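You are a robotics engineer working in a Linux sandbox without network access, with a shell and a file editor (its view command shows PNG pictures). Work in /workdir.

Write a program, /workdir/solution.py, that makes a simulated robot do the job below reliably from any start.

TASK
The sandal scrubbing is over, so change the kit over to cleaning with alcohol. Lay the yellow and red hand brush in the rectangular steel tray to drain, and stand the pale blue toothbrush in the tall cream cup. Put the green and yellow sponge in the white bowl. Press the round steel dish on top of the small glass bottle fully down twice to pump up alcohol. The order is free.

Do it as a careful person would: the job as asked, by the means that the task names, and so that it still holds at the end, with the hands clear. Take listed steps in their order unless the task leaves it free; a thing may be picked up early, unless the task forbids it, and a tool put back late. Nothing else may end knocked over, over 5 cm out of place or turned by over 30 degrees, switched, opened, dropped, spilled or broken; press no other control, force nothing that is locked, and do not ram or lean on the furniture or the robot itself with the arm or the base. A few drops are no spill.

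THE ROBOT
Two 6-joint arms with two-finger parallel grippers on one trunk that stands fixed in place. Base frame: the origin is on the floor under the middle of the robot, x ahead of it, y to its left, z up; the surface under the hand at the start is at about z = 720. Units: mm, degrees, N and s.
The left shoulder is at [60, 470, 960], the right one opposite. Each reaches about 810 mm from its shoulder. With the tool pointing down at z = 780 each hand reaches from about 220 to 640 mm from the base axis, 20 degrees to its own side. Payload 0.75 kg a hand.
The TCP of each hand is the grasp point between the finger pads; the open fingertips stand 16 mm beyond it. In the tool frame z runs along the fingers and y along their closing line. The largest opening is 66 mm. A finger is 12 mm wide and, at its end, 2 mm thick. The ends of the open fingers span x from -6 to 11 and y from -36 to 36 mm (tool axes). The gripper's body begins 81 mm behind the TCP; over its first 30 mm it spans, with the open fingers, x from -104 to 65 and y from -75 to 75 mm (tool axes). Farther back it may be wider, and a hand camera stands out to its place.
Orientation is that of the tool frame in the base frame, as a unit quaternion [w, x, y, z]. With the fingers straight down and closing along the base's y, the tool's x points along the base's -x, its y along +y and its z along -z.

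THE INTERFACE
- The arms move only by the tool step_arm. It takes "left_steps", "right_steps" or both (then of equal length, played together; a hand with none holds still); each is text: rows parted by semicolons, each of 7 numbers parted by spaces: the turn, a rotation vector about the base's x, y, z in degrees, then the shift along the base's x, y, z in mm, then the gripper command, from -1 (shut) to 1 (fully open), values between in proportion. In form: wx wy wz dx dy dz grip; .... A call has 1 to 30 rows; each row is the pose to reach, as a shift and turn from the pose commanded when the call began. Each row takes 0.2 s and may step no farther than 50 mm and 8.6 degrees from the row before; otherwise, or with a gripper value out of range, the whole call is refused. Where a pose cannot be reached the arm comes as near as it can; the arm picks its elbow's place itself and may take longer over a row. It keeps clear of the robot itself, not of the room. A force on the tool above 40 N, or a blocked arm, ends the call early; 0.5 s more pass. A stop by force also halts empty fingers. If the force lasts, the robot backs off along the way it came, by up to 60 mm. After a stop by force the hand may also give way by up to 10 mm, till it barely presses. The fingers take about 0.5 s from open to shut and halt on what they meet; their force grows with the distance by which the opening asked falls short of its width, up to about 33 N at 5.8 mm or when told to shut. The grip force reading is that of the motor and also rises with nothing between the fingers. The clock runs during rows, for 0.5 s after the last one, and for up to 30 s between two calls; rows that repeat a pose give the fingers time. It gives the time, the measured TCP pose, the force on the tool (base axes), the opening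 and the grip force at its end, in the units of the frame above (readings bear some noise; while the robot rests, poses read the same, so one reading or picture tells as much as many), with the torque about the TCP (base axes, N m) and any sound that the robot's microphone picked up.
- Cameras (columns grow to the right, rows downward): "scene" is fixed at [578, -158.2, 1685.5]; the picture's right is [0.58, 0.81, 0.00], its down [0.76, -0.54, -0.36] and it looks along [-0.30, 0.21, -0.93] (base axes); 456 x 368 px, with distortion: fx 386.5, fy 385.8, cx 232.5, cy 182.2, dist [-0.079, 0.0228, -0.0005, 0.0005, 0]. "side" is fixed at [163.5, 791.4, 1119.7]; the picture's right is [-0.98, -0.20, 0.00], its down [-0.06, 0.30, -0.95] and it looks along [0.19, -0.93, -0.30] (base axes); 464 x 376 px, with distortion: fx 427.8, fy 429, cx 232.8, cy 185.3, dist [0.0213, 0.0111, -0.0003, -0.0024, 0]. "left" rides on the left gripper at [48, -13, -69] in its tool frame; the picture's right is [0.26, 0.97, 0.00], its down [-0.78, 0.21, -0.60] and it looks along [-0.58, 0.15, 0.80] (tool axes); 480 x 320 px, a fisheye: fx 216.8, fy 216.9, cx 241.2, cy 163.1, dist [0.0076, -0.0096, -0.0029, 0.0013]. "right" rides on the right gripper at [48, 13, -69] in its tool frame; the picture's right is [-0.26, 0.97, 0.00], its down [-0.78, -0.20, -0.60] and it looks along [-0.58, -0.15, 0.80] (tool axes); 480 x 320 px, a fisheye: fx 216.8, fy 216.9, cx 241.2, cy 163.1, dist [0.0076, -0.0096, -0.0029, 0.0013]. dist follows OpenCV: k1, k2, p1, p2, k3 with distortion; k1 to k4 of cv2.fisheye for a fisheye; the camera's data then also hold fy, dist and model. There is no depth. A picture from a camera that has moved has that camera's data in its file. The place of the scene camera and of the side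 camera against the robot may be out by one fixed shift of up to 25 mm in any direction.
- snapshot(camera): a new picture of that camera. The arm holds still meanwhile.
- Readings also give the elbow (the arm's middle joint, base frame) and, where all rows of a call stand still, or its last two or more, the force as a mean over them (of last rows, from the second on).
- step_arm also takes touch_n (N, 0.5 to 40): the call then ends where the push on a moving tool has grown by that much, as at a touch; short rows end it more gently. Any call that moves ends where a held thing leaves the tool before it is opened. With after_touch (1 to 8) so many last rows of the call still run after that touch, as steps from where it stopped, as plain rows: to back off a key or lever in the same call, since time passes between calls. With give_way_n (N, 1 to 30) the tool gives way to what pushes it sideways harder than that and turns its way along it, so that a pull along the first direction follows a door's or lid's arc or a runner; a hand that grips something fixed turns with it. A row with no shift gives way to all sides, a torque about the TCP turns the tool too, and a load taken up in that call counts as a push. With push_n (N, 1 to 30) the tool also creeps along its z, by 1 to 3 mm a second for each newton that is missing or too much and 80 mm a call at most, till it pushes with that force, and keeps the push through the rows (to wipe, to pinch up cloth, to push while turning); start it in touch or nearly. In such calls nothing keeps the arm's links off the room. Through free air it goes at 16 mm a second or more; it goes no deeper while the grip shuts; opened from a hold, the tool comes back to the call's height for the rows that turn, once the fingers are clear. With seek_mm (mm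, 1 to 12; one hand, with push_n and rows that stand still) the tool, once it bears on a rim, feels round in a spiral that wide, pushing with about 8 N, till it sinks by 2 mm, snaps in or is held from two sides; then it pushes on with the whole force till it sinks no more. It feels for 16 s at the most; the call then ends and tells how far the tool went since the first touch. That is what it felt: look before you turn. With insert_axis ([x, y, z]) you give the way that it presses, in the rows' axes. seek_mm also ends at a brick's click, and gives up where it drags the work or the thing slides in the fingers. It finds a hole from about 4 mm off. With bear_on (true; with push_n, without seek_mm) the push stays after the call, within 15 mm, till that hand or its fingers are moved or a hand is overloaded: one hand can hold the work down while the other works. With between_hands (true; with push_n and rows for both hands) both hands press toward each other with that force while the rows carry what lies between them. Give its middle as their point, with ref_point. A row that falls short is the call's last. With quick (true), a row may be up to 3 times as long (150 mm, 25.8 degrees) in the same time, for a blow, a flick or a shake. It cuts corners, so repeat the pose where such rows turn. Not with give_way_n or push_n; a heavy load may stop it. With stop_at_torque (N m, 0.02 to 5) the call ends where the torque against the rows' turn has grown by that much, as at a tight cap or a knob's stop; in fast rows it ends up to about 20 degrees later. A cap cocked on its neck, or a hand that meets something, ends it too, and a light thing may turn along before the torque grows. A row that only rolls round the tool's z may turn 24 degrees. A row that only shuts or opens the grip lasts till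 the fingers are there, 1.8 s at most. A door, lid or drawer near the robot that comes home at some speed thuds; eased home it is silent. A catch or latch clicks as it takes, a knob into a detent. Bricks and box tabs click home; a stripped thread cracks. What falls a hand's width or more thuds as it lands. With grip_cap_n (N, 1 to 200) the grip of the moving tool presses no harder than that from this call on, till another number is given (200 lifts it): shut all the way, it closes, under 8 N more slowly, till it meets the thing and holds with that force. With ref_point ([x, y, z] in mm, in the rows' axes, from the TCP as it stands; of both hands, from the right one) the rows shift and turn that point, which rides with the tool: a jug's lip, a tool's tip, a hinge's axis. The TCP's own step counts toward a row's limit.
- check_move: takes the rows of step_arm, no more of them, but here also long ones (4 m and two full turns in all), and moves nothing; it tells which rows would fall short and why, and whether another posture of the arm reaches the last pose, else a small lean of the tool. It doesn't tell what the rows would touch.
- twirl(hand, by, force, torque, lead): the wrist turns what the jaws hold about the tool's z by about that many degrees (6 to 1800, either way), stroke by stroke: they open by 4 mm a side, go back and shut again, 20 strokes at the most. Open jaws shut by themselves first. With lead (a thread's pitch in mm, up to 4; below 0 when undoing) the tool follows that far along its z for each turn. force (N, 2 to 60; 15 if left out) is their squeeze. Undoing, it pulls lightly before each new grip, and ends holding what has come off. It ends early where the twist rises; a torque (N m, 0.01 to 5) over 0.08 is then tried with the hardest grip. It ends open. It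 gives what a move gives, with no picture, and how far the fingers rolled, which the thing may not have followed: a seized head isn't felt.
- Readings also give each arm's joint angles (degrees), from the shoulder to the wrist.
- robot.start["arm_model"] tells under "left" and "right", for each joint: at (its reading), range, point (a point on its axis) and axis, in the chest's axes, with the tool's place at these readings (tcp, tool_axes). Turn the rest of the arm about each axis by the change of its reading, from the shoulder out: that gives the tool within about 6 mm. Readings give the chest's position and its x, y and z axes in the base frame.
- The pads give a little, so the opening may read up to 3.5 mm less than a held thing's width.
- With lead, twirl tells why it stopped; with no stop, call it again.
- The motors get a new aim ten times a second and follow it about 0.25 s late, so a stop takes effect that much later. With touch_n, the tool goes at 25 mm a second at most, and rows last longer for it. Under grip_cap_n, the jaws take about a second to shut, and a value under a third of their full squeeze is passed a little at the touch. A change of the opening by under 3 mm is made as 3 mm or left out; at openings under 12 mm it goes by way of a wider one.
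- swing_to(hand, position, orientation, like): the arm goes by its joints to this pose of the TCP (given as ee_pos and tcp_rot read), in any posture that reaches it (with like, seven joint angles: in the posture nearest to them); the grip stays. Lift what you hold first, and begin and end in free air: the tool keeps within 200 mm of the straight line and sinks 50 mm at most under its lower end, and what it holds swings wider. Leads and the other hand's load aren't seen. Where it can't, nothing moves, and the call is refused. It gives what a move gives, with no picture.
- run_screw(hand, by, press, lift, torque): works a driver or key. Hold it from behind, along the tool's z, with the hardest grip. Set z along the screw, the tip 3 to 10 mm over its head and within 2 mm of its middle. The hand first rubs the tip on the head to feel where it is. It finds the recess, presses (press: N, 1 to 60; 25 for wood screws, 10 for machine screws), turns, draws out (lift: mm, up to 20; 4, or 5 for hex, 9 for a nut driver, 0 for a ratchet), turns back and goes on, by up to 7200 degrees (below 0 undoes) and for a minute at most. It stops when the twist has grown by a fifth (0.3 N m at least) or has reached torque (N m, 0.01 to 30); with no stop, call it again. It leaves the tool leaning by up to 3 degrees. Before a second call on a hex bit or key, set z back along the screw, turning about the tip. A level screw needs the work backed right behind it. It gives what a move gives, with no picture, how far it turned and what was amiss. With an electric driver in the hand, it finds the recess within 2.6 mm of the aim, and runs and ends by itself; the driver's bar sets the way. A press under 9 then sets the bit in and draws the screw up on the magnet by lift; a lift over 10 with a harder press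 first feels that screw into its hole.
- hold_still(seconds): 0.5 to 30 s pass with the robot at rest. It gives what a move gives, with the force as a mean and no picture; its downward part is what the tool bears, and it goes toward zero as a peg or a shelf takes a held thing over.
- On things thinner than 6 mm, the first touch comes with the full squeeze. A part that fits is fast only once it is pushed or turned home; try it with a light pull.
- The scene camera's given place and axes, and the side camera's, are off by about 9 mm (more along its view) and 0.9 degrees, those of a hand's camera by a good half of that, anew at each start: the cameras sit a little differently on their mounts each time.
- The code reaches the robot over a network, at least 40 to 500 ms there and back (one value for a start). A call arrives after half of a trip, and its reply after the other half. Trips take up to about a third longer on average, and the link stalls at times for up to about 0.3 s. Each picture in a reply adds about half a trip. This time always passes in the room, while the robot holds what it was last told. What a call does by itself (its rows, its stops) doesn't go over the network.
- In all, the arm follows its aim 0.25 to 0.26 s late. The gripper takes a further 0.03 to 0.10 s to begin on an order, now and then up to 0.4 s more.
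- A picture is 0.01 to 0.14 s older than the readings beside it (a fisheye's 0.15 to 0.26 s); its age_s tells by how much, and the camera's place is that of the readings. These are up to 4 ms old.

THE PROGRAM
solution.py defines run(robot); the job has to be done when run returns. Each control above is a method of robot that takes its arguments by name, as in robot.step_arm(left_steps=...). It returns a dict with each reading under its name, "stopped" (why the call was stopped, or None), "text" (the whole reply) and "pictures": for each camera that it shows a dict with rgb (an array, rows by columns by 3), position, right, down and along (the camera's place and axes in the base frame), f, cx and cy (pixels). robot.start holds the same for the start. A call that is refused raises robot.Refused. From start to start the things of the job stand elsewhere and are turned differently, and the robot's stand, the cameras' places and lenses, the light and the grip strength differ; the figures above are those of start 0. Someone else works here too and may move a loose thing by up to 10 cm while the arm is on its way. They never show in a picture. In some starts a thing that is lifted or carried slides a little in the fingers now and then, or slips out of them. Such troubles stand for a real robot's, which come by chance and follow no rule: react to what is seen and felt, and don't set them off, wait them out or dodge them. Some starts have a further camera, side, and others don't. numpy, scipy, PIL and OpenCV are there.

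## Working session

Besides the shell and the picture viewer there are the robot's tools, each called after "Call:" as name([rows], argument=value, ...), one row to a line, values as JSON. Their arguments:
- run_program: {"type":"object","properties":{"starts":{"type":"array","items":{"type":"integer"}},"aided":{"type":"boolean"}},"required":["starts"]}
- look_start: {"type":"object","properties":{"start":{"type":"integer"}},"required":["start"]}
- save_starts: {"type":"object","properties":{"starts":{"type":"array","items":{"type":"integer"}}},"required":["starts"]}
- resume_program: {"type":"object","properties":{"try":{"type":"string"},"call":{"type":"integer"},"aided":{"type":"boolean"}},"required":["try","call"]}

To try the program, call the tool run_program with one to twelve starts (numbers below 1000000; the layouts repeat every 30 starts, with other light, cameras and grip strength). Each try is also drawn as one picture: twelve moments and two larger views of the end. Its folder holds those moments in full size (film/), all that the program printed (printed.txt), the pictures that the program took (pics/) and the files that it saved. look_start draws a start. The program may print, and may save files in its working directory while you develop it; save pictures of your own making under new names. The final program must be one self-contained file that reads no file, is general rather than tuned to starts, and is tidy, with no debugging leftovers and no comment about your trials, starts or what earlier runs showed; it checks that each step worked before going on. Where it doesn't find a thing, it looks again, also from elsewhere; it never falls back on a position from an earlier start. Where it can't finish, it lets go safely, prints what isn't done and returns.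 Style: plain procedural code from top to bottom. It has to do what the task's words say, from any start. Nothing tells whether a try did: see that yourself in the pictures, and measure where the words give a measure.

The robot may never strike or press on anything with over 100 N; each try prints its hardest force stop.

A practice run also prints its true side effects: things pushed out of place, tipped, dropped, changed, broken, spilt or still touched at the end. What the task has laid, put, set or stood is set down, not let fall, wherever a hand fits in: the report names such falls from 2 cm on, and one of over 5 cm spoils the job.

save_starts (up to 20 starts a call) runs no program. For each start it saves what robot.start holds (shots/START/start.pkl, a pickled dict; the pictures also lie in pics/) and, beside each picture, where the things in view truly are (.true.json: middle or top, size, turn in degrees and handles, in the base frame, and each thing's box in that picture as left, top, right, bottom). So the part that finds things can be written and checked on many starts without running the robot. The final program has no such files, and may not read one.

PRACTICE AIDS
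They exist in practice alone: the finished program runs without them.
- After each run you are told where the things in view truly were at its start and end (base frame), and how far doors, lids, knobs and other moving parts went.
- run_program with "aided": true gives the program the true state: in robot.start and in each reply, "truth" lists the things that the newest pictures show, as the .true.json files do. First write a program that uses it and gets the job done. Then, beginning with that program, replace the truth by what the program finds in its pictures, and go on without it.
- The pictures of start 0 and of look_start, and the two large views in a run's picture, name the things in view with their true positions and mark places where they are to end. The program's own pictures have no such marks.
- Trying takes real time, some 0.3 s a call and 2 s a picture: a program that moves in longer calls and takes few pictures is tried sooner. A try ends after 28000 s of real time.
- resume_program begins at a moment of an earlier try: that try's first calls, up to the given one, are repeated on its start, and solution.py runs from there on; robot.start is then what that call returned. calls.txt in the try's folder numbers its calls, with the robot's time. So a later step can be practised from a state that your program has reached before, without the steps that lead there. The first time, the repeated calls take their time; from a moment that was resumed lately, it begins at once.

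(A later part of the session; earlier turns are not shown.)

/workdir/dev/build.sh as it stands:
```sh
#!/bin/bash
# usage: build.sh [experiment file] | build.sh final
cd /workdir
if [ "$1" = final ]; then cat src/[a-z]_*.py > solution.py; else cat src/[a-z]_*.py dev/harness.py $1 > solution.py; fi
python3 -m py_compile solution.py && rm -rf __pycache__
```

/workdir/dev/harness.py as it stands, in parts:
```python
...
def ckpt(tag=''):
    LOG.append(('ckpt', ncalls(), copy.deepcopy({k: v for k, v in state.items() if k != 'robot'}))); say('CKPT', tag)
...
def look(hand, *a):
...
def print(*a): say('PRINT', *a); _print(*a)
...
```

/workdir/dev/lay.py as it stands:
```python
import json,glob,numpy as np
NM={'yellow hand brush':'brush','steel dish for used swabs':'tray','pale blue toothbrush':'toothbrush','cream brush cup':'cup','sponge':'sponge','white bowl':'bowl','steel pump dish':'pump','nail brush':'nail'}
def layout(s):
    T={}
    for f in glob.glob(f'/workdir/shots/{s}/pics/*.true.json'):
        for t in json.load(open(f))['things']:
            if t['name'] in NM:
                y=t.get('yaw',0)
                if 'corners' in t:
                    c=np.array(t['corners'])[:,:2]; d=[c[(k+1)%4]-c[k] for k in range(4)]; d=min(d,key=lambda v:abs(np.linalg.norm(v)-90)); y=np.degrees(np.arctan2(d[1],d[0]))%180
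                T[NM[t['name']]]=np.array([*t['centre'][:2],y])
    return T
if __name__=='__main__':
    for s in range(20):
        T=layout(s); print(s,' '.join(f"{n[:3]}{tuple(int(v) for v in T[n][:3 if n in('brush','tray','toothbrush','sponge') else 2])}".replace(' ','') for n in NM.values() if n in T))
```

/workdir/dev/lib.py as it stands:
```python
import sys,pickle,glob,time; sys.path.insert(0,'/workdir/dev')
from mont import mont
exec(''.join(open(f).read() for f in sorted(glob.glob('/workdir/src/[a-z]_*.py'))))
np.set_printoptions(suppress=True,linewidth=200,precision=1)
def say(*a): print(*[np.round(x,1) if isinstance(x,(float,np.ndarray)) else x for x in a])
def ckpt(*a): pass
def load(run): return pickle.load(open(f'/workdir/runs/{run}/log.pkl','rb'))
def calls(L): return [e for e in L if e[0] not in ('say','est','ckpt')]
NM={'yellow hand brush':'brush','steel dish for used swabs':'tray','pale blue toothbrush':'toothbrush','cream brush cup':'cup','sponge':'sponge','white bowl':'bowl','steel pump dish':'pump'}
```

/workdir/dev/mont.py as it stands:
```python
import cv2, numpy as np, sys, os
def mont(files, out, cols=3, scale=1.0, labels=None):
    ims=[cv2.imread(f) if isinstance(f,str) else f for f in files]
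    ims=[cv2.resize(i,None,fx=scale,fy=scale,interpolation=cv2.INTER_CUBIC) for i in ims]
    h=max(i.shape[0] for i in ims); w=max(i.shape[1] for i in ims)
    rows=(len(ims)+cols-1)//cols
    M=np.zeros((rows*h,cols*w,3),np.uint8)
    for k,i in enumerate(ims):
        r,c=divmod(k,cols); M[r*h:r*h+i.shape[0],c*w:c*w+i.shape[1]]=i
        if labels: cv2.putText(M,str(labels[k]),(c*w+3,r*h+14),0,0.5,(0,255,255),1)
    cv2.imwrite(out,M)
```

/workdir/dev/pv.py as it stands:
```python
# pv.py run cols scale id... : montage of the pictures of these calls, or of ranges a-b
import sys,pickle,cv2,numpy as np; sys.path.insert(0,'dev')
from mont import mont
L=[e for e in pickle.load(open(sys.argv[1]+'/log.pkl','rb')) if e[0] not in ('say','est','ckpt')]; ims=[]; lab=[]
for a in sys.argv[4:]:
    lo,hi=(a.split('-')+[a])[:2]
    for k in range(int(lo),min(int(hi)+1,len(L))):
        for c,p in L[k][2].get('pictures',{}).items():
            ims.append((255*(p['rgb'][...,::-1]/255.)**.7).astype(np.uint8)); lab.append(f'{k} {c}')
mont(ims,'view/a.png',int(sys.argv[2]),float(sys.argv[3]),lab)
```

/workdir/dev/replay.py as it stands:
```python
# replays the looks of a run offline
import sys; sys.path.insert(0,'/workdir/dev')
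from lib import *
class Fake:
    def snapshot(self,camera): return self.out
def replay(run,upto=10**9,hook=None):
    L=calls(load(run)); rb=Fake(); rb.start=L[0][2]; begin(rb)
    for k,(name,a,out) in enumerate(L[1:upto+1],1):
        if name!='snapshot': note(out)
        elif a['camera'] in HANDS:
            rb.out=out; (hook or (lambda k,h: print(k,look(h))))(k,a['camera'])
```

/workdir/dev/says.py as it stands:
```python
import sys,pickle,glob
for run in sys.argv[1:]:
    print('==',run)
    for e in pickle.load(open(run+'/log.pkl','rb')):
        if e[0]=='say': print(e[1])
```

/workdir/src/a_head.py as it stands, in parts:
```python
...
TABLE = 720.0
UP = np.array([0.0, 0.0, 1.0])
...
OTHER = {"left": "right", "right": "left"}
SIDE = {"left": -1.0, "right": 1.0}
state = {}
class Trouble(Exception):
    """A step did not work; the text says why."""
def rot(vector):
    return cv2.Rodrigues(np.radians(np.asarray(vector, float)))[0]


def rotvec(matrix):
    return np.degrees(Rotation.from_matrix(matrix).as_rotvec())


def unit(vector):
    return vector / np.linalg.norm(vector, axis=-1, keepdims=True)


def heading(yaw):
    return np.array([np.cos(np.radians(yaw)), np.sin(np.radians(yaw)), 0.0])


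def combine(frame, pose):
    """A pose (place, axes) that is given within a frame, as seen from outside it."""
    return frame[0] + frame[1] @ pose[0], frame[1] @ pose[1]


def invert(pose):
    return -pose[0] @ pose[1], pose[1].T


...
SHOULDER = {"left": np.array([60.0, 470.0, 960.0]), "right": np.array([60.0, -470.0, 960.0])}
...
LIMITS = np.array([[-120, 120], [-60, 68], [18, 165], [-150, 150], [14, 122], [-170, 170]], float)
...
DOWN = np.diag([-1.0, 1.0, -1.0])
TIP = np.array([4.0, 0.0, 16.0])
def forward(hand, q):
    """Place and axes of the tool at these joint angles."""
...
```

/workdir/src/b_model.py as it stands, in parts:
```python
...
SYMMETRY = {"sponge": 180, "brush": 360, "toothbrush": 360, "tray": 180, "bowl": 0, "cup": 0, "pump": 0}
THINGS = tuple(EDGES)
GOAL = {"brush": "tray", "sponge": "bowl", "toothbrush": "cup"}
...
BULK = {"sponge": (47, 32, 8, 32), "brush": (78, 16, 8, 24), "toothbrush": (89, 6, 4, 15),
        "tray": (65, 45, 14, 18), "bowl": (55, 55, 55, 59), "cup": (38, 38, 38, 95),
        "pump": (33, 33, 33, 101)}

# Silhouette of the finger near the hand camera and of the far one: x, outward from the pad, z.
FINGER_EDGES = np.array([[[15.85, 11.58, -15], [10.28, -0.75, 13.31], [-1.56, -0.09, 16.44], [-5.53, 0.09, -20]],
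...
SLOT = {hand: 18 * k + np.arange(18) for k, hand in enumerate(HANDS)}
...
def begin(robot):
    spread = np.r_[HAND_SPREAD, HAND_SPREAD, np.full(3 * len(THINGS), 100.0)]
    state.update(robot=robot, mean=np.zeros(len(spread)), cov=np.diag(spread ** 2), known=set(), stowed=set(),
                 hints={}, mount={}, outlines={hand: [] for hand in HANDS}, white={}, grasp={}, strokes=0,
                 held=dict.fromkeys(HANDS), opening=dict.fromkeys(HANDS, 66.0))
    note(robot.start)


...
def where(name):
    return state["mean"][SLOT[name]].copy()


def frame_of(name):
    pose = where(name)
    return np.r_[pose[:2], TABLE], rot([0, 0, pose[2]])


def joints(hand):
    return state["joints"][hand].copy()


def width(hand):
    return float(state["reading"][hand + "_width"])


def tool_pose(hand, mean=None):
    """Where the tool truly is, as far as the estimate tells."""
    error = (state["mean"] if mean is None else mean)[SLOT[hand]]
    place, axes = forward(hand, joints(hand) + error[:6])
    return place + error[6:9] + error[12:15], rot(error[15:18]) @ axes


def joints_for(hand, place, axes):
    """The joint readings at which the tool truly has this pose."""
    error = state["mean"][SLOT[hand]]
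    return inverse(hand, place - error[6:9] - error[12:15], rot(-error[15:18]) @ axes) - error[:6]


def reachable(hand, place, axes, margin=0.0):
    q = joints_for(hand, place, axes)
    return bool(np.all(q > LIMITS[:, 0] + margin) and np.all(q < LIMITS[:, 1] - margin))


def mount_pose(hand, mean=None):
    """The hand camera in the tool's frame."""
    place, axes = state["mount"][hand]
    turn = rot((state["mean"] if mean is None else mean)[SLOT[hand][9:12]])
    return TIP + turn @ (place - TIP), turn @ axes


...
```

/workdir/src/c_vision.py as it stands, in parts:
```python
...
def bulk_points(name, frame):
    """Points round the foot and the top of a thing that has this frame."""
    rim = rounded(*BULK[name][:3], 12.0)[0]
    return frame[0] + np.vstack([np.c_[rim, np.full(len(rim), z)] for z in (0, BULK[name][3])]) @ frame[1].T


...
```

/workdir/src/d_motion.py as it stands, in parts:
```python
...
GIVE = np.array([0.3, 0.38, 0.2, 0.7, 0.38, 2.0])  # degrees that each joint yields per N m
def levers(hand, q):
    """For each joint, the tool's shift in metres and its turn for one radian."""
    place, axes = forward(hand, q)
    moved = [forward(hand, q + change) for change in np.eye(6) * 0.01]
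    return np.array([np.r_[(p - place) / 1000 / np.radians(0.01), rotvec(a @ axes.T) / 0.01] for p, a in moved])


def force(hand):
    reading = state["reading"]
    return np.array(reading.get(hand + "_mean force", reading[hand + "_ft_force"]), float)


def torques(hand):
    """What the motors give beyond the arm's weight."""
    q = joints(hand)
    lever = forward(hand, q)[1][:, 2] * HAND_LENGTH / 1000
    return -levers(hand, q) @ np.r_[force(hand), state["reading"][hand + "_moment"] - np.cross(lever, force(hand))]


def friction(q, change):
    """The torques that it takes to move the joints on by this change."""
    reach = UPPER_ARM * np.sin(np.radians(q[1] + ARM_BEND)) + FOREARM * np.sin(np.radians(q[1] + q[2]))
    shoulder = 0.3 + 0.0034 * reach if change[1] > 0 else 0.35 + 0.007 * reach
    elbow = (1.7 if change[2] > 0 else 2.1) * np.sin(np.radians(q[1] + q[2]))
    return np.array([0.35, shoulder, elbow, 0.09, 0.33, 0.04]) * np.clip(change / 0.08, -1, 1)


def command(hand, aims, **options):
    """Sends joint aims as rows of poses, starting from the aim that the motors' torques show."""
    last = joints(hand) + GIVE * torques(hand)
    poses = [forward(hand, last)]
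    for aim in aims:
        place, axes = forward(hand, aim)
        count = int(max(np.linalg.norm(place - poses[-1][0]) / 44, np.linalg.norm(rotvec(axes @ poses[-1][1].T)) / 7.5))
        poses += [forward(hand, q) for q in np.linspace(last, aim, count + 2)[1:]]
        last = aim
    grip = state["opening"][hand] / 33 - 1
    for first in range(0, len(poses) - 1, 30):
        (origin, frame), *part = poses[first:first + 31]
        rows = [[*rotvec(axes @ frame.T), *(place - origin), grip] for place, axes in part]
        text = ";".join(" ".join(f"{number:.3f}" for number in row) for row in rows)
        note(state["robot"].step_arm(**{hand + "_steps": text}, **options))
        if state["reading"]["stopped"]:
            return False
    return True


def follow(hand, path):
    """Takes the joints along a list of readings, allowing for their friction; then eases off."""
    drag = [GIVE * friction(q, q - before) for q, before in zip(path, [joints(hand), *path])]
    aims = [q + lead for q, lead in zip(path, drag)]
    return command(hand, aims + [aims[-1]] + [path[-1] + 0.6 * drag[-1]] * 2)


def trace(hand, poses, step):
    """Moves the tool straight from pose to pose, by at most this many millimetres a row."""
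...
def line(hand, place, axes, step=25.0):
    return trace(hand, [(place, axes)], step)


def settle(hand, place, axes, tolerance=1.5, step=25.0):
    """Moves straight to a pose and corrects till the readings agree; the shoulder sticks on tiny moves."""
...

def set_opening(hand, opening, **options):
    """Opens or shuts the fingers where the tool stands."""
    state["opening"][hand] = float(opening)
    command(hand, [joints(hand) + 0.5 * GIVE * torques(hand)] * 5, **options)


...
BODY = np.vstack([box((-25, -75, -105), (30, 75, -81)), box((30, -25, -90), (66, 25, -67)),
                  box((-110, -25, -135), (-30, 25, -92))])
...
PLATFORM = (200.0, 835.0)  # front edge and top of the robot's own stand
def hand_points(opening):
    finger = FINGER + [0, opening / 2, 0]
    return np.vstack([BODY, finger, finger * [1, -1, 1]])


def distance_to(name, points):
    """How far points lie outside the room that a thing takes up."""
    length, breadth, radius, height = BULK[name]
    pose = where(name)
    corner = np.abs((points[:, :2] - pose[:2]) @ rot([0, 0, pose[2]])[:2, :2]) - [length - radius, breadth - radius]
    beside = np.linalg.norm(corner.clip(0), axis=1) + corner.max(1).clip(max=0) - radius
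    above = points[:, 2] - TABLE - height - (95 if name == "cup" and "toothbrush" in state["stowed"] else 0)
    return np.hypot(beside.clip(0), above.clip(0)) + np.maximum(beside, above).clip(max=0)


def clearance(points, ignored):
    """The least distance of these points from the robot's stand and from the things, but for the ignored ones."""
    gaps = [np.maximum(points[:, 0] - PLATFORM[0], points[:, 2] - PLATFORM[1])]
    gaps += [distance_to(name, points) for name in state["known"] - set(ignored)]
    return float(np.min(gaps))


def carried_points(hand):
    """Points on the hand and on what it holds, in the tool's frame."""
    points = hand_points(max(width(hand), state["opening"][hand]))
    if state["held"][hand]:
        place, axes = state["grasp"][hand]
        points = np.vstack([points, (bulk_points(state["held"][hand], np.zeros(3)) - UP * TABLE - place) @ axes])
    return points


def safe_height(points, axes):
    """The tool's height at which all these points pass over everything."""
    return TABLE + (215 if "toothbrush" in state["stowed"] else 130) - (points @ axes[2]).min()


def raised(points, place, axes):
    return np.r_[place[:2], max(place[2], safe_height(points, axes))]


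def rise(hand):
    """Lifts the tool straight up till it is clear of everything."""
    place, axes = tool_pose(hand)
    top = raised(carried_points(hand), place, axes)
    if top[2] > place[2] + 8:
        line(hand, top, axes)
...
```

```bash
cd /workdir && python3 - <<'E'
p='src/d_motion.py'; s=open(p).read()
s=s.replace('''def command(hand, aims, **options):
    """Sends joint aims as rows of poses, starting from the aim that the motors' torques show."""
    last = joints(hand) + GIVE * torques(hand)
''','''def command(hand, aims, last=None, **options):
    """Sends joint aims as rows of poses, starting from the last aim or the one that the motors' torques show."""
    last = joints(hand) + GIVE * torques(hand) if last is None else last
''')
s=s.replace('''        if state["reading"]["stopped"]:
            return False
    return True
''','''        stopped, name = state["reading"]["stopped"], state["held"][hand]
        if name and ("left the tool" in (stopped or "") or width(hand) < WIDTHS[name][0]):
            state["held"][hand] = None
            raise Trouble(f"the {name} slipped out of the fingers")
        if stopped:
            return False
    return True
''')
s=s.replace('''def set_opening(hand, opening, **options):
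    """Opens or shuts the fingers where the tool stands."""
    state["opening"][hand] = float(opening)
    command(hand, [joints(hand) + 0.5 * GIVE * torques(hand)] * 5, **options)
''','''def set_opening(hand, opening, rows=5, **options):
    """Opens or shuts the fingers where the tool stands."""
    if opening != state["opening"][hand]:
        state["opening"][hand] = float(opening)
        command(hand, [joints(hand) + 0.5 * GIVE * torques(hand)] * rows, **options)
''')
old=s[s.index('def distance_to'):]
new='''def distance_to(name, points):
    """How far points lie outside the room that a thing takes up; of an empty vessel only the wall counts."""
    length, breadth, radius, height = BULK[name]
    origin, frame = frame_of(name)
    points = (points - origin) @ frame
    corner = np.abs(points[:, :2]) - [length - radius, breadth - radius]
    beside = np.linalg.norm(corner.clip(0), axis=1) + corner.max(1).clip(max=0) - radius
    above = points[:, 2] - height - (95 if name == "cup" and name in state["stowed"] else 0)
    if name in GOAL.values() and name not in state["stowed"]:
        beside = np.maximum(beside, -beside - 2 + 0.15 * above.clip(max=0))
    return np.hypot(beside.clip(0), above.clip(0)) + np.maximum(beside, above).clip(max=0)


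def clearance(points, ignored):
    """The least distance of these points from the robot's stand and from the things, but for the ignored ones."""
    gaps = [np.maximum(points[:, 0] - PLATFORM[0], points[:, 2] - PLATFORM[1])]
    gaps += [distance_to(name, points) for name in state["known"] - set(ignored)]
    return float(np.min(gaps))


def carried_points(hand):
    """Points on the hand and on what it holds, in the tool's frame."""
    points = hand_points(max(width(hand), state["opening"][hand]))
    if state["held"][hand]:
        points = np.vstack([points, bulk_points(state["held"][hand], invert(state["grasp"][hand]))])
    return points


def raised(points, place, axes):
    """The place at or above this one at which all these points of the tool pass over everything."""
    over_cup = "cup" in state["stowed"]
    return np.r_[place[:2], max(place[2], TABLE + (215 if over_cup else 125) - (points @ axes[2]).min())]


def rise(hand):
    """Lifts the tool straight up till it is clear of everything."""
    for _ in range(3):
        place, axes = tool_pose(hand)
        top = raised(carried_points(hand), place, axes)
        if top[2] < place[2] + 10 or line(hand, top, axes):
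            return


def travel(hand, place, axes, tolerance=3.0):
    """Takes the tool to a pose by way of a safe height, the wrist turning the way its joints allow."""
    for _ in range(3):
        start, frame = tool_pose(hand)
        if np.linalg.norm((place - start)[:2]) < 20 and np.linalg.norm(rotvec(axes @ frame.T)) < 15:
            return settle(hand, place, axes, tolerance)
        rise(hand)
        points = carried_points(hand)
        start, top = tool_pose(hand)[0], raised(points, place, axes)
        first, last = joints(hand), joints_for(hand, top, axes)
        count = 1 + int(max(np.linalg.norm(top - start) / 32, np.abs(last - first).max() / 6.5))
        error, path = state["mean"][SLOT[hand]], []
        for t in np.arange(1, count) / count:
            middle, turned = forward(hand, first + (last - first) * t + error[:6])
            middle[2] = start[2] + (top[2] - start[2]) * t
            path.append(joints_for(hand, raised(points, middle, turned), turned))
        if follow(hand, path + [last]):
            settle(hand, top, axes, max(tolerance, 5.0))
    raise Trouble(f"the {hand} arm was stopped on its way")


def park(hand):
    place = np.array([300.0, -420 * SIDE[hand], 1020.0])
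    if np.linalg.norm(tool_pose(hand)[0] - place) > 40:
        travel(hand, place, DOWN, 25.0)


def strain(hand, place, axes, points, ignored=()):
    """How ill a pose suits a hand: by its joints' limits, there and at a safe height, and by what is near."""
    angles = np.array([joints_for(hand, at, axes) for at in (place, raised(points, place, axes))])
    room = min((angles - LIMITS[:, 0]).min(), (LIMITS[:, 1] - angles).min())
    if room < 0:
        return np.inf
    points = place + points @ axes.T
    gap = min(clearance(points, ignored), points[:len(BODY), 2].min() - TABLE - 15)
    return 0.05 * max(15 - room, 0) ** 2 + 0.03 * max(58 - angles[:, 2].min(), 0) ** 2 + 0.2 * max(18 - gap, 0) ** 2
'''
s=s.replace(old,new)
open(p,'w').write(s)
p='src/b_model.py'; s=open(p).read()
s=s.replace('''        "pump": (33, 33, 33, 101)}
''','''        "pump": (33, 33, 33, 101)}
WIDTHS = {"brush": (12, 40), "sponge": (8, 62), "toothbrush": (2, 16)}  # finger openings that tell of a hold
''')
open(p,'w').write(s)
E
cat > src/e_tasks.py <<'E'
# ---------------------------------------------------------------- finding things

def leaning(hand, spot, tilts, yaws):
    """Tool orientations that lean away from the shoulder by these tilts, each with how little it is liked."""
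    outward = unit((spot - SHOULDER[hand]) * [1, 1, 0])
    for tilt, yaw in product(tilts, yaws):
        yield 0.01 * tilt ** 2 + 0.0005 * yaw ** 2, rot(np.cross(outward, UP) * tilt) @ rot([0, 0, yaw]) @ DOWN


def inspect(spot, hands=HANDS, distance=270):
    """Brings the best placed hand camera over a spot of the table and looks; gives the things seen."""
    spot, choices = np.r_[spot[:2], TABLE], [(np.inf, None, None, None)]
    for hand in hands:
        points = carried_points(hand)
        sight_line = unit(np.array([-0.2, 0.75 * SIDE[hand] if state["held"][hand] else 0, 1]))
        for cost, axes in leaning(hand, spot, range(0, 46, 9), range(-120, 121, 30)):
            place = raised(points, spot - axes @ (mount_pose(hand)[0] + distance * sight_line), axes)
            cost += strain(hand, place, axes, points) + 40 * (sight_line @ axes[2] + 1)
            choices.append((cost + 0.02 * np.linalg.norm(place - tool_pose(hand)[0]), hand, place, axes))
    _, hand, place, axes = min(choices, key=lambda choice: choice[0])
    if not hand:
        return set()
    park(OTHER[hand])
    travel(hand, place, axes, 12.0)
    return look(hand)


def sweep(hand, x, z, yaw):
    """Looks over a hand's half of the table from three places in a row."""
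    axes = rot([0, 0, yaw * SIDE[hand]]) @ DOWN
    park(OTHER[hand])
    for y in (330, 200, 70):
        place = np.array([x, -y * SIDE[hand], z])
        if reachable(hand, place, axes):
            travel(hand, place, axes, 25.0)
            look(hand)


def find(*names):
    """Looks where these things may have been glimpsed, then all over the table, till they are found."""
    for (x, z, yaw), hand in product(((340, 990, 0), (440, 990, 0), (330, 970, 70), (450, 970, -70)), HANDS):
        for name in names:
            if name not in state["known"] and name in state["hints"]:
                inspect(state["hints"].pop(name)[1])
        if set(names) <= state["known"]:
            return
        sweep(hand, x, z, yaw)
    if not set(names) <= state["known"]:
        raise Trouble(f"the {' and the '.join(set(names) - state['known'])} could not be found")


# ---------------------------------------------------------------- choosing how to hold and to set down

# Where along each thing it may be held, the fingertips' height, the opening before the grip and its force.
HOLD = {"sponge": dict(along=(0, 12, -12), height=13.0, opening=66.0, force=8),
        "brush": dict(along=(12, 25), height=7.0, opening=52.0, force=200),
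        "toothbrush": dict(along=(18,), height=1.0, opening=30.0, force=200)}


def grasps(name):
    """Tool poses in the thing's own frame, each with how little it is liked."""
    hold = HOLD[name]
    liked, pitches = (24, range(-8, 33, 8)) if name == "toothbrush" else (0, range(-30, 31, 10))
    for along, flip, pitch, roll in product(hold["along"], (0, 180), pitches, (0, -6, 6, -12, 12)):
        axes = rot([roll, 0, 0]) @ rot([0, pitch, 0]) @ rot([0, 0, flip]) @ DOWN
        height = hold["height"] + 6 * abs(axes[2, 0]) + hold["opening"] / 2 * abs(axes[2, 1])
        cost = 0.1 * abs(along - hold["along"][0]) + 0.01 * (pitch - liked) ** 2 + 0.15 * roll ** 2
        blind = name == "toothbrush" and not flip
        yield cost + 15 * blind, (np.array([along, 0, height]) - axes @ TIP, axes)


def rests(name):
    """Poses in which the thing may be let go, in the frame of its vessel, each with how little it is liked."""
    if name == "brush":
        for flip, yaw in product((0, 180), (0, -18, 18)):
            axes = rot([0, 0, flip + yaw]) @ rot([0, 3, 0])
            yield 0.03 * abs(yaw), (axes @ [-25, 0, 0] + UP * 4, axes)
    elif name == "sponge":
        for yaw, pitch, roll in product(range(0, 360, 20), (0, -10, 10), (0, -8, 8)):
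            axes = rot([0, 0, yaw]) @ rot([0, pitch, 0]) @ rot([roll, 0, 0])
            yield 0.05 * pitch ** 2 + 0.1 * roll ** 2, (UP * 33 - axes @ (UP * 16), axes)
    else:
        for yaw, lean, spin in product(range(0, 360, 15), (20, 12), (0, -25, 25)):
            axes = rot([0, 0, yaw]) @ rot([0, lean - 90, 0]) @ rot([spin, 0, 0])
            yield 0.2 * (20 - lean) + 0.004 * spin ** 2, (UP * 11 - 12 * heading(yaw) - axes @ [-88, 0, 4], axes)


def best_rest(hand, name, grasp, bound=np.inf):
    """The best pose in which this hand can let the thing go, if it is better than the bound."""
    goal, gripper = GOAL[name], hand_points(HOLD[name]["opening"])
    points = np.vstack([gripper, bulk_points(name, invert(grasp))])
    frame, best = frame_of(goal), (bound, None)
    for cost, rest in rests(name):
        place, axes = combine(combine(frame, rest), grasp)
        cost += 0.002 * np.degrees(np.arccos(-axes[2, 2])) ** 2
        if cost < best[0] and reachable(hand, place, axes):
            cost += strain(hand, place, axes, points, (name, goal))
            cost += 0.6 * max(5 - distance_to(goal, place + gripper @ axes.T).min(), 0) ** 2
            best = min(best, (cost, rest), key=lambda choice: choice[0])
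    return best


def best_grasp(name):
    """The hand and the grasp with which the thing is best taken and set down."""
    points = hand_points(HOLD[name]["opening"])
    choices = [(cost + strain(hand, *combine(frame_of(name), grasp), points, (name,)), hand, grasp)
               for hand in HANDS for cost, grasp in grasps(name)]
    best = (np.inf, None, None)
    for cost, hand, grasp in sorted(choices, key=lambda choice: choice[0]):
        if cost < min(best[0], 150):
            more, rest = best_rest(hand, name, grasp, best[0] - cost)
            if rest:
                best = (cost + more, hand, grasp)
    if not best[1]:
        raise Trouble(f"no hand can take the {name} to the {GOAL[name]}")
    say('plan', name, best[1], best[0], best[2][0], rotvec(best[2][1] @ DOWN.T))
    return best[1:]


# ---------------------------------------------------------------- taking and setting down

def close_in(hand, name, pose, heights):
    """Comes down over a pose in a thing's frame by stages, and makes sure at each that the thing is still there."""
    for height in heights:
        before = where(name)
        place, axes = combine(frame_of(name), pose)
        travel(hand, place + UP * height, axes, 1.0 + height / 30)
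        seen = look(hand)
        say(name, height, name in seen, 'off', (tool_pose(hand)[0] - combine(frame_of(name), pose)[0]) @ frame_of(name)[1], force(hand))
        if name not in seen or np.abs(where(name) - before)[:3 if SYMMETRY[name] else 2].max() > 8 + height / 8:
            raise Trouble(f"the {name} is not where it was")


def hooked(grasp, side, y, lift, roll):
    """The grasp, rolled so that the finger on one side is the lower, with that finger's tip at this y."""
    tip = TIP + [0, 33 * np.sign(side * grasp[1][1, 1]), 0]
    place, axes = grasp[0] + grasp[1] @ tip, rot([-side * roll, 0, 0]) @ grasp[1]
    return np.array([place[0], side * y, lift]) - axes @ tip, axes


def straddle(hand, grasp):
    """The sponge is as wide as the open fingers: one finger goes down beside it and draws it under the other."""
    side = min((1, -1), key=lambda side: 100 * side * grasp[1][1, 2] + strain(
        hand, *combine(frame_of("sponge"), hooked(grasp, side, 38, 24, 12)), hand_points(66), ("sponge",)))
    close_in(hand, "sponge", hooked(grasp, side, 38, 24, 12), (100, 45, 18))
    frame = frame_of("sponge")
    settle(hand, *combine(frame, hooked(grasp, side, 38, 24, 12)), 1.0, 5)
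    trace(hand, [combine(frame, hooked(grasp, side, *stage)) for stage in ((31, 24, 12), (27, 24, 0), (26, 17, 0))], 1.2)
    if "sponge" not in look(hand):
        raise Trouble("the sponge did not come between the fingers")


def pick(name):
    """Takes a thing up; gives the hand that holds it."""
    find(name, GOAL[name])
    hand, grasp = best_grasp(name)
    park(OTHER[hand])
    set_opening(hand, HOLD[name]["opening"])
    if name == "sponge":
        straddle(hand, grasp)
    else:
        close_in(hand, name, grasp, (110, 60, 34))
    close_in(hand, name, grasp, (0,))
    tip = combine(invert(frame_of(name)), combine(tool_pose(hand), (TIP, np.eye(3))))[0]
    axes = rot([-np.degrees(np.arcsin(grasp[1][2, 1] * np.sign(grasp[1][1, 1]))), 0, 0]) @ grasp[1]
    state["grasp"][hand] = (tip * [1, 0, 1] - axes @ TIP, axes)
    set_opening(hand, 0, 8, grip_cap_n=HOLD[name]["force"])
    say('width', width(hand), state["reading"][hand + "_grasp_force"])
    if not WIDTHS[name][0] < width(hand) < WIDTHS[name][1]:
        set_opening(hand, HOLD[name]["opening"], grip_cap_n=200)
        raise Trouble(f"the fingers did not close on the {name}")
    state["held"][hand] = name
    state["known"].discard(name)
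    state["hints"].pop(name, None)
    look(hand)
    rise(hand)
    say('width', width(hand), state["reading"][hand + "_grasp_force"])
    look(hand)
    return hand


def put(hand, name):
    goal = GOAL[name]
    find(goal)
    park(OTHER[hand])
    say('inspect', inspect(where(goal), [hand]))
    cost, rest = best_rest(hand, name, state["grasp"][hand])
    say('rest', cost, rest[0], rotvec(rest[1]))
    for height in (BULK[goal][3] + 50, BULK[goal][3] + 5, BULK[goal][3] / 2, 0):
        place, axes = combine(combine(frame_of(goal), rest), state["grasp"][hand])
        travel(hand, place + UP * height, axes, 1.5 + height / 40)
        seen = look(hand)
        say(goal, height, seen, 'off', tool_pose(hand)[0] - place, force(hand), width(hand))
    state["held"][hand] = None
    set_opening(hand, HOLD[name]["opening"], grip_cap_n=200)
    state["stowed"] |= {name, goal}
    state["known"].add(goal)
    look(hand)
    place, axes = tool_pose(hand)
    line(hand, place - 45 * axes[:, 2], axes, 8)
    look(hand)
    set_opening(hand, 66)
    inspect(where(goal), [hand], 300 if name == "toothbrush" else 240)


def stow(name):
    holders = [hand for hand in HANDS if state["held"][hand] == name]
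    put(holders[0] if holders else pick(name), name)


# ---------------------------------------------------------------- pumping

DISH = np.array([0.0, 0.0, 99.0])  # the middle of the pump's dish, from the bottle's foot
STROKE = 6.0


def press(hand, place, axes):
    """Presses with more and more force till the dish sinks no farther; gives how far it sank."""
    settle(hand, place + UP * 8, axes, 1.0)
    q = joints_for(hand, place - UP * 2, axes)
    touch = q + GIVE * friction(q, q - joints(hand))
    last, heights = None, []
    for newtons in (0, 6, 12, 16, 20, 24, 27, 30, 33, 36):
        aim = touch - GIVE * levers(hand, q)[:, 2] * newtons
        going, last = command(hand, [aim] * 4, last), aim
        say(newtons, 'tip', tool_pose(hand)[0] - place, 'F', force(hand))
        if not going:
            break
        heights.append(tool_pose(hand)[0][2])
        sunk = heights[0] - heights[-1]
        if sunk > 2 * STROKE or (sunk > STROKE - 1 and heights[-3:][0] - heights[-1] < 0.6):
            break
    line(hand, place + UP * 16, axes, 5)
    return heights[0] - min(heights) if heights else 0.0


def pump():
    find("pump")
    spot = frame_of("pump")[0] + DISH
    _, hand, axes = min(((3 * cost + strain(hand, spot - axes @ TIP, axes, hand_points(0), ("pump",)), hand, axes)
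                         for hand in HANDS for cost, axes in leaning(hand, spot, range(0, 21, 5), range(-90, 91, 45))),
                        key=lambda choice: choice[0])
    park(OTHER[hand])
    set_opening(hand, 0)
    heights = (110, 55, 25)
    while state["strokes"] < 2:
        close_in(hand, "pump", combine(invert((np.zeros(3), frame_of("pump")[1])), (DISH - axes @ TIP, axes)), heights)
        sunk = press(hand, frame_of("pump")[0] + DISH - axes @ TIP, axes)
        say('sunk', sunk)
        if not STROKE - 2.5 < sunk < 2 * STROKE:
            raise Trouble(f"the pump's dish sank by {sunk:.1f} mm")
        state["strokes"] += 1
        heights = (25,)
    rise(hand)
    set_opening(hand, 66)


# ---------------------------------------------------------------- the job

def run(robot):
    begin(robot)
    for hand in HANDS:
        park(hand)
        look(hand)
    for hand in HANDS:
        sweep(hand, 320, 1000, 0)
    for step, *names in ((pump,), (stow, "brush"), (stow, "sponge"), (stow, "toothbrush")):
        ckpt(names)
        for _ in range(4):
            try:
                step(*names)
                break
            except Trouble as trouble:
                print(trouble)
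                for hand in HANDS:
                    rise(hand)
    for hand in HANDS:
        park(hand)
E
sed -i 's/LOG.append((.ckpt., ncalls(), copy.deepcopy({k: v for k, v in state.items() if k != .robot.})))/LOG.append(("ckpt", ncalls(), copy.deepcopy({k: v for k, v in state.items() if k not in ("robot", "view")})))/' dev/harness.py
cat > dev/plan.py <<'E'
import sys; sys.path.insert(0,'/workdir/dev')
from replay import *
from lay import layout
rb=Fake(); rb.start=pickle.load(open('/workdir/shots/0/start.pkl','rb'))
def setup(s,rng=None,moved=None):
    begin(rb); T=layout(s)
    for n in THINGS:
        state['mean'][SLOT[n]]=T[n]; state['known'].add(n)
if __name__=='__main__':
    say=lambda *a:None
    import lib; lib.say=say
    for s in range(20):
        setup(s); out=[]
        for n in GOAL:
            t=time.time()
            try:
                h,g=best_grasp(n); c,r=best_rest(h,n,g); p,A=combine(combine(frame_of(GOAL[n]),r),g)
                c0=strain(h,*combine(frame_of(n),g),hand_points(HOLD[n]['opening']),(n,))
                pitch=np.degrees(np.arcsin(g[1][0,2])); roll=np.degrees(np.arcsin(g[1][2,1]))
                out.append(f"{n[:3]} {h[0]} {c0:.0f}+{c:.0f} x{(g[0]+g[1]@TIP)[0]:.0f} f{int(g[1][0,0]>0)} p{-pitch:.0f} r{roll:.0f} ({time.time()-t:.0f}s)")
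            except Trouble as e: out.append(str(e))
            state['known'].discard(n); state['stowed']|={n,GOAL[n]}
        print(s,' | '.join(out))
E
python3 dev/plan.py
```

```text
0 bru l 0+0 x12 f0 p-0 r0 (0s) | spo r 0+1 x0 f0 p-0 r0 (0s) | too l 1+3 x18 f1 p32 r0 (0s)
1 bru l 0+0 x12 f0 p-0 r0 (0s) | spo r 0+0 x0 f1 p-0 r0 (0s) | too r 0+4 x18 f1 p24 r0 (0s)
2 bru l 1+0 x12 f0 p-0 r0 (0s) | spo r 0+0 x-12 f1 p10 r0 (0s) | too l 2+6 x18 f1 p16 r0 (0s)
3 bru l 2+2 x25 f1 p30 r0 (0s) | spo r 0+18 x-12 f1 p20 r0 (1s) | too l 0+4 x18 f1 p24 r0 (0s)
4 bru l 0+0 x12 f0 p-0 r0 (0s) | spo r 0+1 x-12 f1 p20 r0 (1s) | too r 2+18 x18 f1 p24 r0 (0s)
5 bru l 0+0 x12 f0 p-0 r0 (0s) | spo r 0+0 x0 f0 p-0 r0 (0s) | too l 1+10 x18 f1 p-0 r0 (0s)
6 bru l 0+0 x12 f1 p-0 r0 (0s) | spo r 0+1 x0 f1 p-0 r0 (0s) | too l 0+3 x18 f1 p32 r0 (0s)
7 bru l 0+0 x12 f1 p-10 r-0 (0s) | spo r 0+1 x0 f1 p-0 r0 (0s) | too l 1+6 x18 f1 p16 r0 (0s)
8 bru l 0+0 x12 f0 p-0 r0 (0s) | spo r 0+0 x0 f0 p-0 r0 (0s) | too l 0+3 x18 f1 p32 r0 (0s)
9 bru l 0+0 x12 f0 p-10 r0 (0s) | spo r 0+2 x0 f0 p-10 r0 (0s) | too r 2+13 x18 f1 p16 r0 (0s)
10 bru l 12+2 x25 f1 p10 r-12 (0s) | spo r 1+1 x0 f0 p-10 r0 (0s) | too l 0+10 x18 f1 p-0 r0 (0s)
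11 bru l 0+0 x12 f0 p-0 r0 (0s) | spo r 0+0 x0 f0 p-0 r0 (0s) | too r 2+8 x18 f1 p8 r0 (0s)
12 bru l 0+0 x12 f0 p-0 r0 (0s) | spo r 0+1 x12 f1 p-20 r-0 (1s) | too l 4+8 x18 f1 p8 r-6 (0s)
13 bru l 0+0 x12 f0 p-0 r0 (0s) | spo r 0+0 x0 f0 p-0 r0 (0s) | too l 11+12 x18 f0 p-8 r-6 (0s)
14 bru l 0+0 x12 f0 p-0 r0 (0s) | spo r 0+2 x-12 f0 p20 r0 (0s) | too l 11+8 x18 f1 p8 r0 (0s)
15 bru l 0+0 x12 f0 p10 r0 (0s) | spo r 0+0 x0 f0 p-0 r0 (0s) | too l 20+10 x18 f1 p-0 r6 (0s)
16 bru l 0+0 x12 f0 p-0 r0 (0s) | spo r 0+1 x0 f0 p-10 r0 (0s) | too l 10+10 x18 f1 p-0 r6 (0s)
17 bru l 0+0 x12 f0 p-0 r0 (0s) | spo r 0+0 x0 f0 p-0 r0 (0s) | too l 3+6 x18 f1 p16 r0 (0s)
18 bru l 0+1 x12 f0 p-0 r0 (0s) | spo r 3+2 x0 f1 p-10 r-0 (0s) | too l 53+10 x18 f1 p-0 r-12 (0s)
19 bru l 1+0 x25 f0 p-0 r0 (0s) | spo r 1+7 x12 f1 p-20 r-0 (1s) | too l 0+6 x18 f1 p16 r0 (0s)
```

```bash
cd /workdir && dev/build.sh
```

```text
(no output)
```

Call:
run_program(starts=[1,2,3,4], aided=true)

```text
start 1: the program ran to its end; ended at 347 s after 190 calls; force stops 0; side effects: sponge is still touched; picture: runs/009_start1/film.png
truly, at the start (base frame, mm): yellow hand brush middle [331.0, 124.0, 732.0], turned -32.0 degrees; steel dish for used swabs middle [410.0, 310.0, 729.0], turned -144.0 degrees; pale blue toothbrush middle [323.0, -26.0, 727.0], turned -27.0 degrees; cream brush cup middle [505.0, 16.0, 768.0], turned 51.0 degrees; sponge middle [302.0, -220.0, 736.0]; white bowl middle [498.0, -184.0, 750.0], turned 93.0 degrees; steel pump dish middle [380.0, -340.0, 815.0], slid to -0.0 (shut 0.0, open 6.0); steel pump collar middle [380.0, -340.0, 768.0], turned -90.0 degrees; glass pump bottle middle [380.0, -340.0, 760.0], turned -90.0 degrees
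truly, at the end (base frame, mm): yellow hand brush middle [393.0, 297.0, 738.0], turned 36.0 degrees; steel dish for used swabs middle [410.0, 310.0, 729.0], turned -144.0 degrees; pale blue toothbrush middle [323.0, -26.0, 727.0], turned -27.0 degrees; cream brush cup middle [505.0, 16.0, 768.0], turned 51.0 degrees; sponge middle [304.0, -416.0, 1015.0]; white bowl middle [498.0, -184.0, 750.0], turned 93.0 degrees; steel pump dish middle [380.0, -340.0, 815.0], slid to -0.0 (shut 0.0, open 6.0); steel pump collar middle [380.0, -340.0, 768.0], turned -90.0 degrees; glass pump bottle middle [380.0, -340.0, 760.0], turned -90.0 degrees; nail brush middle [520.0, -350.0, 737.0], turned -90.0 degrees
truly, parts that move: steel pump dish slides from 0 (shut) to 6 (open) mm: -0 at the start, -0 to 6 on the way, -0 at the end; right box flap turns from -25 (shut) to 165 (open) degrees: -0.3 at the start, -0.3 to -0.3 on the way, -0.3 at the end
the toothbrush is not where it was
the toothbrush is not where it was
the toothbrush is not where it was
the toothbrush is not where it was

start 2: the program ran to its end; ended at 648 s after 346 calls; force stops 0; side effects: none; picture: runs/009_start2/film.png
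truly, at the start (base frame, mm): yellow hand brush middle [340.0, 130.0, 732.0], turned 0.0 degrees; steel dish for used swabs middle [310.0, 242.0, 729.0], turned 71.0 degrees; pale blue toothbrush middle [339.0, 26.0, 727.0], turned -127.0 degrees; cream brush cup middle [506.0, 192.0, 768.0], turned 55.0 degrees; sponge middle [351.0, -170.0, 736.0]; white bowl middle [478.0, -127.0, 750.0], turned 84.0 degrees; steel pump dish middle [380.0, -290.0, 815.0], slid to -0.0 (shut 0.0, open 6.0); steel pump collar middle [380.0, -290.0, 768.0], turned -90.0 degrees; glass pump bottle middle [380.0, -290.0, 760.0], turned -90.0 degrees; nail brush middle [520.0, -300.0, 737.0], turned -90.0 degrees
truly, at the end (base frame, mm): yellow hand brush middle [302.0, 219.0, 738.0], turned 71.0 degrees; steel dish for used swabs middle [310.0, 242.0, 729.0], turned 71.0 degrees; pale blue toothbrush middle [621.0, 214.0, 307.0], turned -99.0 degrees; cream brush cup middle [483.0, 122.0, 768.0], turned 54.0 degrees; sponge middle [478.0, -126.0, 787.0]; white bowl middle [478.0, -127.0, 750.0], turned 84.0 degrees; steel pump dish middle [379.0, -291.0, 815.0], slid to -0.0 (shut 0.0, open 6.0); steel pump collar middle [379.0, -291.0, 768.0], turned -90.0 degrees; glass pump bottle middle [379.0, -291.0, 760.0], turned -90.0 degrees; nail brush middle [520.0, -300.0, 737.0], turned -90.0 degrees
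truly, parts that move: steel pump dish slides from 0 (shut) to 6 (open) mm: -0 at the start, -0 to 6 on the way, -0 at the end; right box flap turns from -25 (shut) to 165 (open) degrees: -0.3 at the start, -0.3 to -0.3 on the way, -0.3 at the end
the toothbrush slipped out of the fingers
the toothbrush could not be found
the toothbrush could not be found
the toothbrush is not where it was

start 3: the program ran to its end; ended at 325 s after 178 calls; force stops 0; side effects: none; picture: runs/009_start3/film.png
truly, at the start (base frame, mm): yellow hand brush middle [455.0, 229.0, 732.0], turned 93.0 degrees; steel dish for used swabs middle [376.0, 393.0, 729.0], turned 86.0 degrees; pale blue toothbrush middle [376.0, 157.0, 727.0], turned 66.0 degrees; cream brush cup middle [540.0, 217.0, 768.0], turned 95.0 degrees; sponge middle [373.0, -144.0, 736.0]; white bowl middle [508.0, 16.0, 750.0], turned -34.0 degrees; steel pump dish middle [430.0, -240.0, 815.0], slid to -0.0 (shut 0.0, open 6.0); steel pump collar middle [430.0, -240.0, 768.0], turned -90.0 degrees; glass pump bottle middle [430.0, -240.0, 760.0], turned -90.0 degrees; nail brush middle [570.0, -250.0, 737.0], turned -90.0 degrees
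truly, at the end (base frame, mm): yellow hand brush middle [374.0, 369.0, 738.0], turned 86.0 degrees; steel dish for used swabs middle [376.0, 393.0, 729.0], turned 86.0 degrees; pale blue toothbrush middle [559.0, 219.0, 802.0], turned 6.0 degrees; cream brush cup middle [540.0, 217.0, 768.0], turned 95.0 degrees; sponge middle [508.0, 15.0, 762.0]; white bowl middle [506.0, 14.0, 750.0], turned -34.0 degrees; steel pump dish middle [430.0, -240.0, 815.0], slid to -0.0 (shut 0.0, open 6.0); steel pump collar middle [430.0, -240.0, 768.0], turned -90.0 degrees; glass pump bottle middle [430.0, -240.0, 760.0], turned -90.0 degrees; nail brush middle [570.0, -250.0, 737.0], turned -90.0 degrees
truly, parts that move: steel pump dish slides from 0 (shut) to 6 (open) mm: -0 at the start, -0 to 6 on the way, -0 at the end; right box flap turns from -25 (shut) to 165 (open) degrees: -0.3 at the start, -0.3 to -0.3 on the way, -0.3 at the end
the pump is not where it was

start 4: the program ran to its end; ended at 317 s after 195 calls; force stops 2, the hardest at 40 N; side effects: none; picture: runs/009_start4/film.png
truly, at the start (base frame, mm): yellow hand brush middle [305.0, 235.0, 732.0], turned 86.0 degrees; steel dish for used swabs middle [494.0, 341.0, 729.0], turned -4.0 degrees; pale blue toothbrush middle [424.0, 39.0, 727.0], turned -86.0 degrees; cream brush cup middle [502.0, 115.0, 768.0], turned 59.0 degrees; sponge middle [361.0, -107.0, 736.0]; white bowl middle [548.0, -112.0, 750.0], turned -171.0 degrees; steel pump dish middle [430.0, -240.0, 815.0], slid to -0.0 (shut 0.0, open 6.0); steel pump collar middle [430.0, -240.0, 768.0], turned -90.0 degrees; glass pump bottle middle [430.0, -240.0, 760.0], turned -90.0 degrees
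truly, at the end (base frame, mm): yellow hand brush middle [470.0, 342.0, 738.0], turned -3.0 degrees; steel dish for used swabs middle [494.0, 341.0, 729.0], turned -4.0 degrees; pale blue toothbrush middle [512.0, 131.0, 802.0], turned 50.0 degrees; cream brush cup middle [502.0, 115.0, 768.0], turned 59.0 degrees; sponge middle [527.0, -108.0, 775.0]; white bowl middle [528.0, -109.0, 750.0], turned -180.0 degrees; steel pump dish middle [430.0, -240.0, 815.0], slid to -0.0 (shut 0.0, open 6.0); steel pump collar middle [430.0, -240.0, 768.0], turned -90.0 degrees; glass pump bottle middle [430.0, -240.0, 760.0], turned -90.0 degrees; nail brush middle [570.0, -250.0, 737.0], turned -90.0 degrees
truly, parts that move: steel pump dish slides from 0 (shut) to 6 (open) mm: -0 at the start, -0 to 6 on the way, -0 at the end; right box flap turns from -25 (shut) to 165 (open) degrees: -0.3 at the start, -0.3 to -0.3 on the way, -0.3 at the end
```

```bash
cd /workdir; python3 dev/says.py runs/009_start2 | grep -v "^\[.*\] [0-9]* tip" | cut -c1-170
```

```text
== runs/009_start2
[8] JUMP sponge [ 20.4 -13.7  -1.8]
[17] CKPT []
[20] pump 110 True off [  0.2   0.9 111.1] [8.7 6.1 0.3]
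[22] pump 55 True off [-1.8  0.5 56.7] [-0.3 -0.9  3.8]
[25] pump 25 True off [ 0.4  1.8 25. ] [2.  0.3 0.6]
[34] sunk 5.6
[36] pump 25 True off [ 0.7 -0.6 24.2] [ 8.6  4.8 -3.5]
[47] sunk 6.6
[48] CKPT ['brush']
[48] plan brush left 1.0 [16.  0. 23.] [0. 0. 0.]
[54] brush 110 True off [ -1.6   0.6 108.5] [-2.6  1.4  3.2]
[56] brush 60 True off [-1.2  1.  60.1] [-0.6 -0.9  3.3]
[58] brush 34 True off [-1.2  0.4 36. ] [-1.7  4.1  3.2]
[63] brush 0 True off [0.  0.2 0.3] [ 0.   0.7 -0.9]
[64] width 29.8 24.8
[65] held brush [0. 0. 0.] [-0.  -0.1  0.1] 0.5 0.7
[66] width 29.8 24.6
[67] held brush [0. 0. 0.] [-0.  -0.   0.2] 0.5 0.7
[69] held brush [-3.  4.  0.] [-0.  -0.1 -0.1] 0.5 0.7
[69] inspect {'brush'}
[69] rest 0.0 [-25.    0.    5.3] [0. 3. 0.]
[72] held brush [0. 0. 0.] [ 0.1  0.1 -0.1] 0.5 0.7
[72] tray 68 {'brush'} off [-2.6  0.9 68. ] [-2.8  2.6  2.9] 29.8
[74] held brush [0. 0. 0.] [-0.1  0.1  0.1] 0.5 0.7
[74] tray 23 {'brush'} off [ 0.4  0.4 23.7] [-0.8 -1.   3.9] 29.8
[76] held brush [0. 0. 0.] [ 0.1 -0.1 -0.1] 0.5 0.7
[76] tray 9.0 {'brush'} off [ 0.6 -0.5  9.6] [ 2.8 -0.4  4.4] 29.8
[79] held brush [-3.  4.  5.] [-0.4  0.3  2.2] 0.5 0.6
[79] tray 0 {'brush'} off [ 0.3 -0.2  0.9] [ 7.3 -6.8 -2.1] 29.8
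[87] CKPT ['sponge']
[87] plan sponge right 1.6 [-4.  0. 29.] [  0.   0. 180.]
[91] sponge 100 True off [-1.8 -2.2 97.2] [ -7.8 -10.6  -0.4]
[93] sponge 45 True off [ 1.  -1.2 45.2] [-1.4 -3.1  4.4]
[96] sponge 18 True off [ 0.7 -0.2 18. ] [3.3 2.9 0.9]
[102] sponge 0 True off [-0.  -0.2  0.7] [-0.1 -0.5  2.5]
[103] width 47.9 4.5
[104] held sponge [0. 0. 0.] [-0.4  0.1 -1.3] 0.6 0.7
[105] width 46.6 4.5
[106] held sponge [0. 4. 0.] [-0.2  3.2 -1.5] 0.6 0.6
[109] held sponge [0. 4. 0.] [-0.5  2.3 -0.9] 0.6 0.6
[109] inspect {'bowl', 'sponge'}
[109] rest 0.0 [ 0.  0. 17.] [0. 0. 0.]
[113] held sponge [ 0.  4. -5.] [-0.3  2.2 -4.4] 0.6 0.5
[113] bowl 109 {'sponge', 'cup'} off [  1.3  -0.  107.4] [ 4.2  4.9 -2.5] 36.7
[116] held sponge [0. 0. 0.] [ 0.1 -0.6  1.1] 0.6 0.5
[116] bowl 64 set() off [-1.3 -0.6 62.6] [-8.5 -8.9 -2.6] 36.7
[119] held sponge [ 0. -4. -5.] [ 0.9 -4.4 -2.6] 0.6 0.5
[119] bowl 29.5 set() off [ 0.9 -0.4 29.2] [10.   7.9  0.8] 36.7
[122] held sponge [ 3. -4. 10.] [ 2.2 -5.   9.3] 0.6 0.4
[122] bowl 0 {'bowl'} off [-1.3  1.5  1.7] [ 7.3  5.8 -0.7] 36.7
[129] CKPT ['toothbrush']
[129] plan toothbrush left 8.2 [18.6  0.  19.1] [ 25.1   0.  178.2]
[135] toothbrush 110 True off [ -2.2  -1.4 107.5] [-1.   1.2  3.3]
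[137] toothbrush 60 True off [ 0.4 -0.2 61.5] [-2.3  5.2  3.5]
[139] toothbrush 34 True off [-0.1 -1.5 34.9] [ 0.  -2.1  2.8]
[141] toothbrush 0 True off [0.2 0.6 1.2] [-7.8 14.6  4.1]
[142] width 7.4 25.1
[143] held toothbrush [ 0.  8. 15.] [-3.1  0.8 10.1] 0.2 0.4
[144] width 7.4 25.3
[145] held toothbrush [-3.  8. 20.] [-5.4  4.6 19. ] 0.3 0.5
[148] held toothbrush [ 3.  4. 10.] [ 2.   4.1 11.2] 0.4 0.5
[148] inspect {'cup'}
[148] rest 2.5 [21.9  0.  92.3] [  0. -70.   0.]
[152] held toothbrush [ 6.  0. 15.] [ 5.4  1.5 17.5] 0.4 0.3
[152] cup 145 set() off [  1.   -1.1 144.6] [ 8.8 -8.1 -0.8] 7.2
[154] held toothbrush [ 0.  4. 20.] [ 1.6  4.2 20. ] 0.5 0.3
[154] cup 100 set() off [ -1.    1.2 100.3] [-5.2  3.8  0.2] 7.2
[155] STOPPED stopped in row 5 (left hand): the held thing left the tool; the commanded pose is now the measured one
[155] SOUND heard: thud
[155] PRINT the toothbrush slipped out of the fingers
[156] SOUND heard: thud, thud
[172] JUMP cup [-24.1 -67.5  -2.9]
[183] LOST {'pump'}
[221] PRINT the toothbrush could not be found
[251] LOST {'pump'}
[289] PRINT the toothbrush could not be found
[317] LOST {'pump'}
[340] plan toothbrush left 103.4 [23.1  1.6 21.3] [ 49.1   9.  171.2]
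[344] toothbrush 110 False off [ -0.7   1.4 108.9] [ 9.5 -3.6 -3.1]
[344] PRINT the toothbrush is not where it was
[346] real time 1046
```

```bash
cd /workdir && python3 dev/pv.py runs/009_start2 4 0.85 100-160
```

```text
(no output)
```

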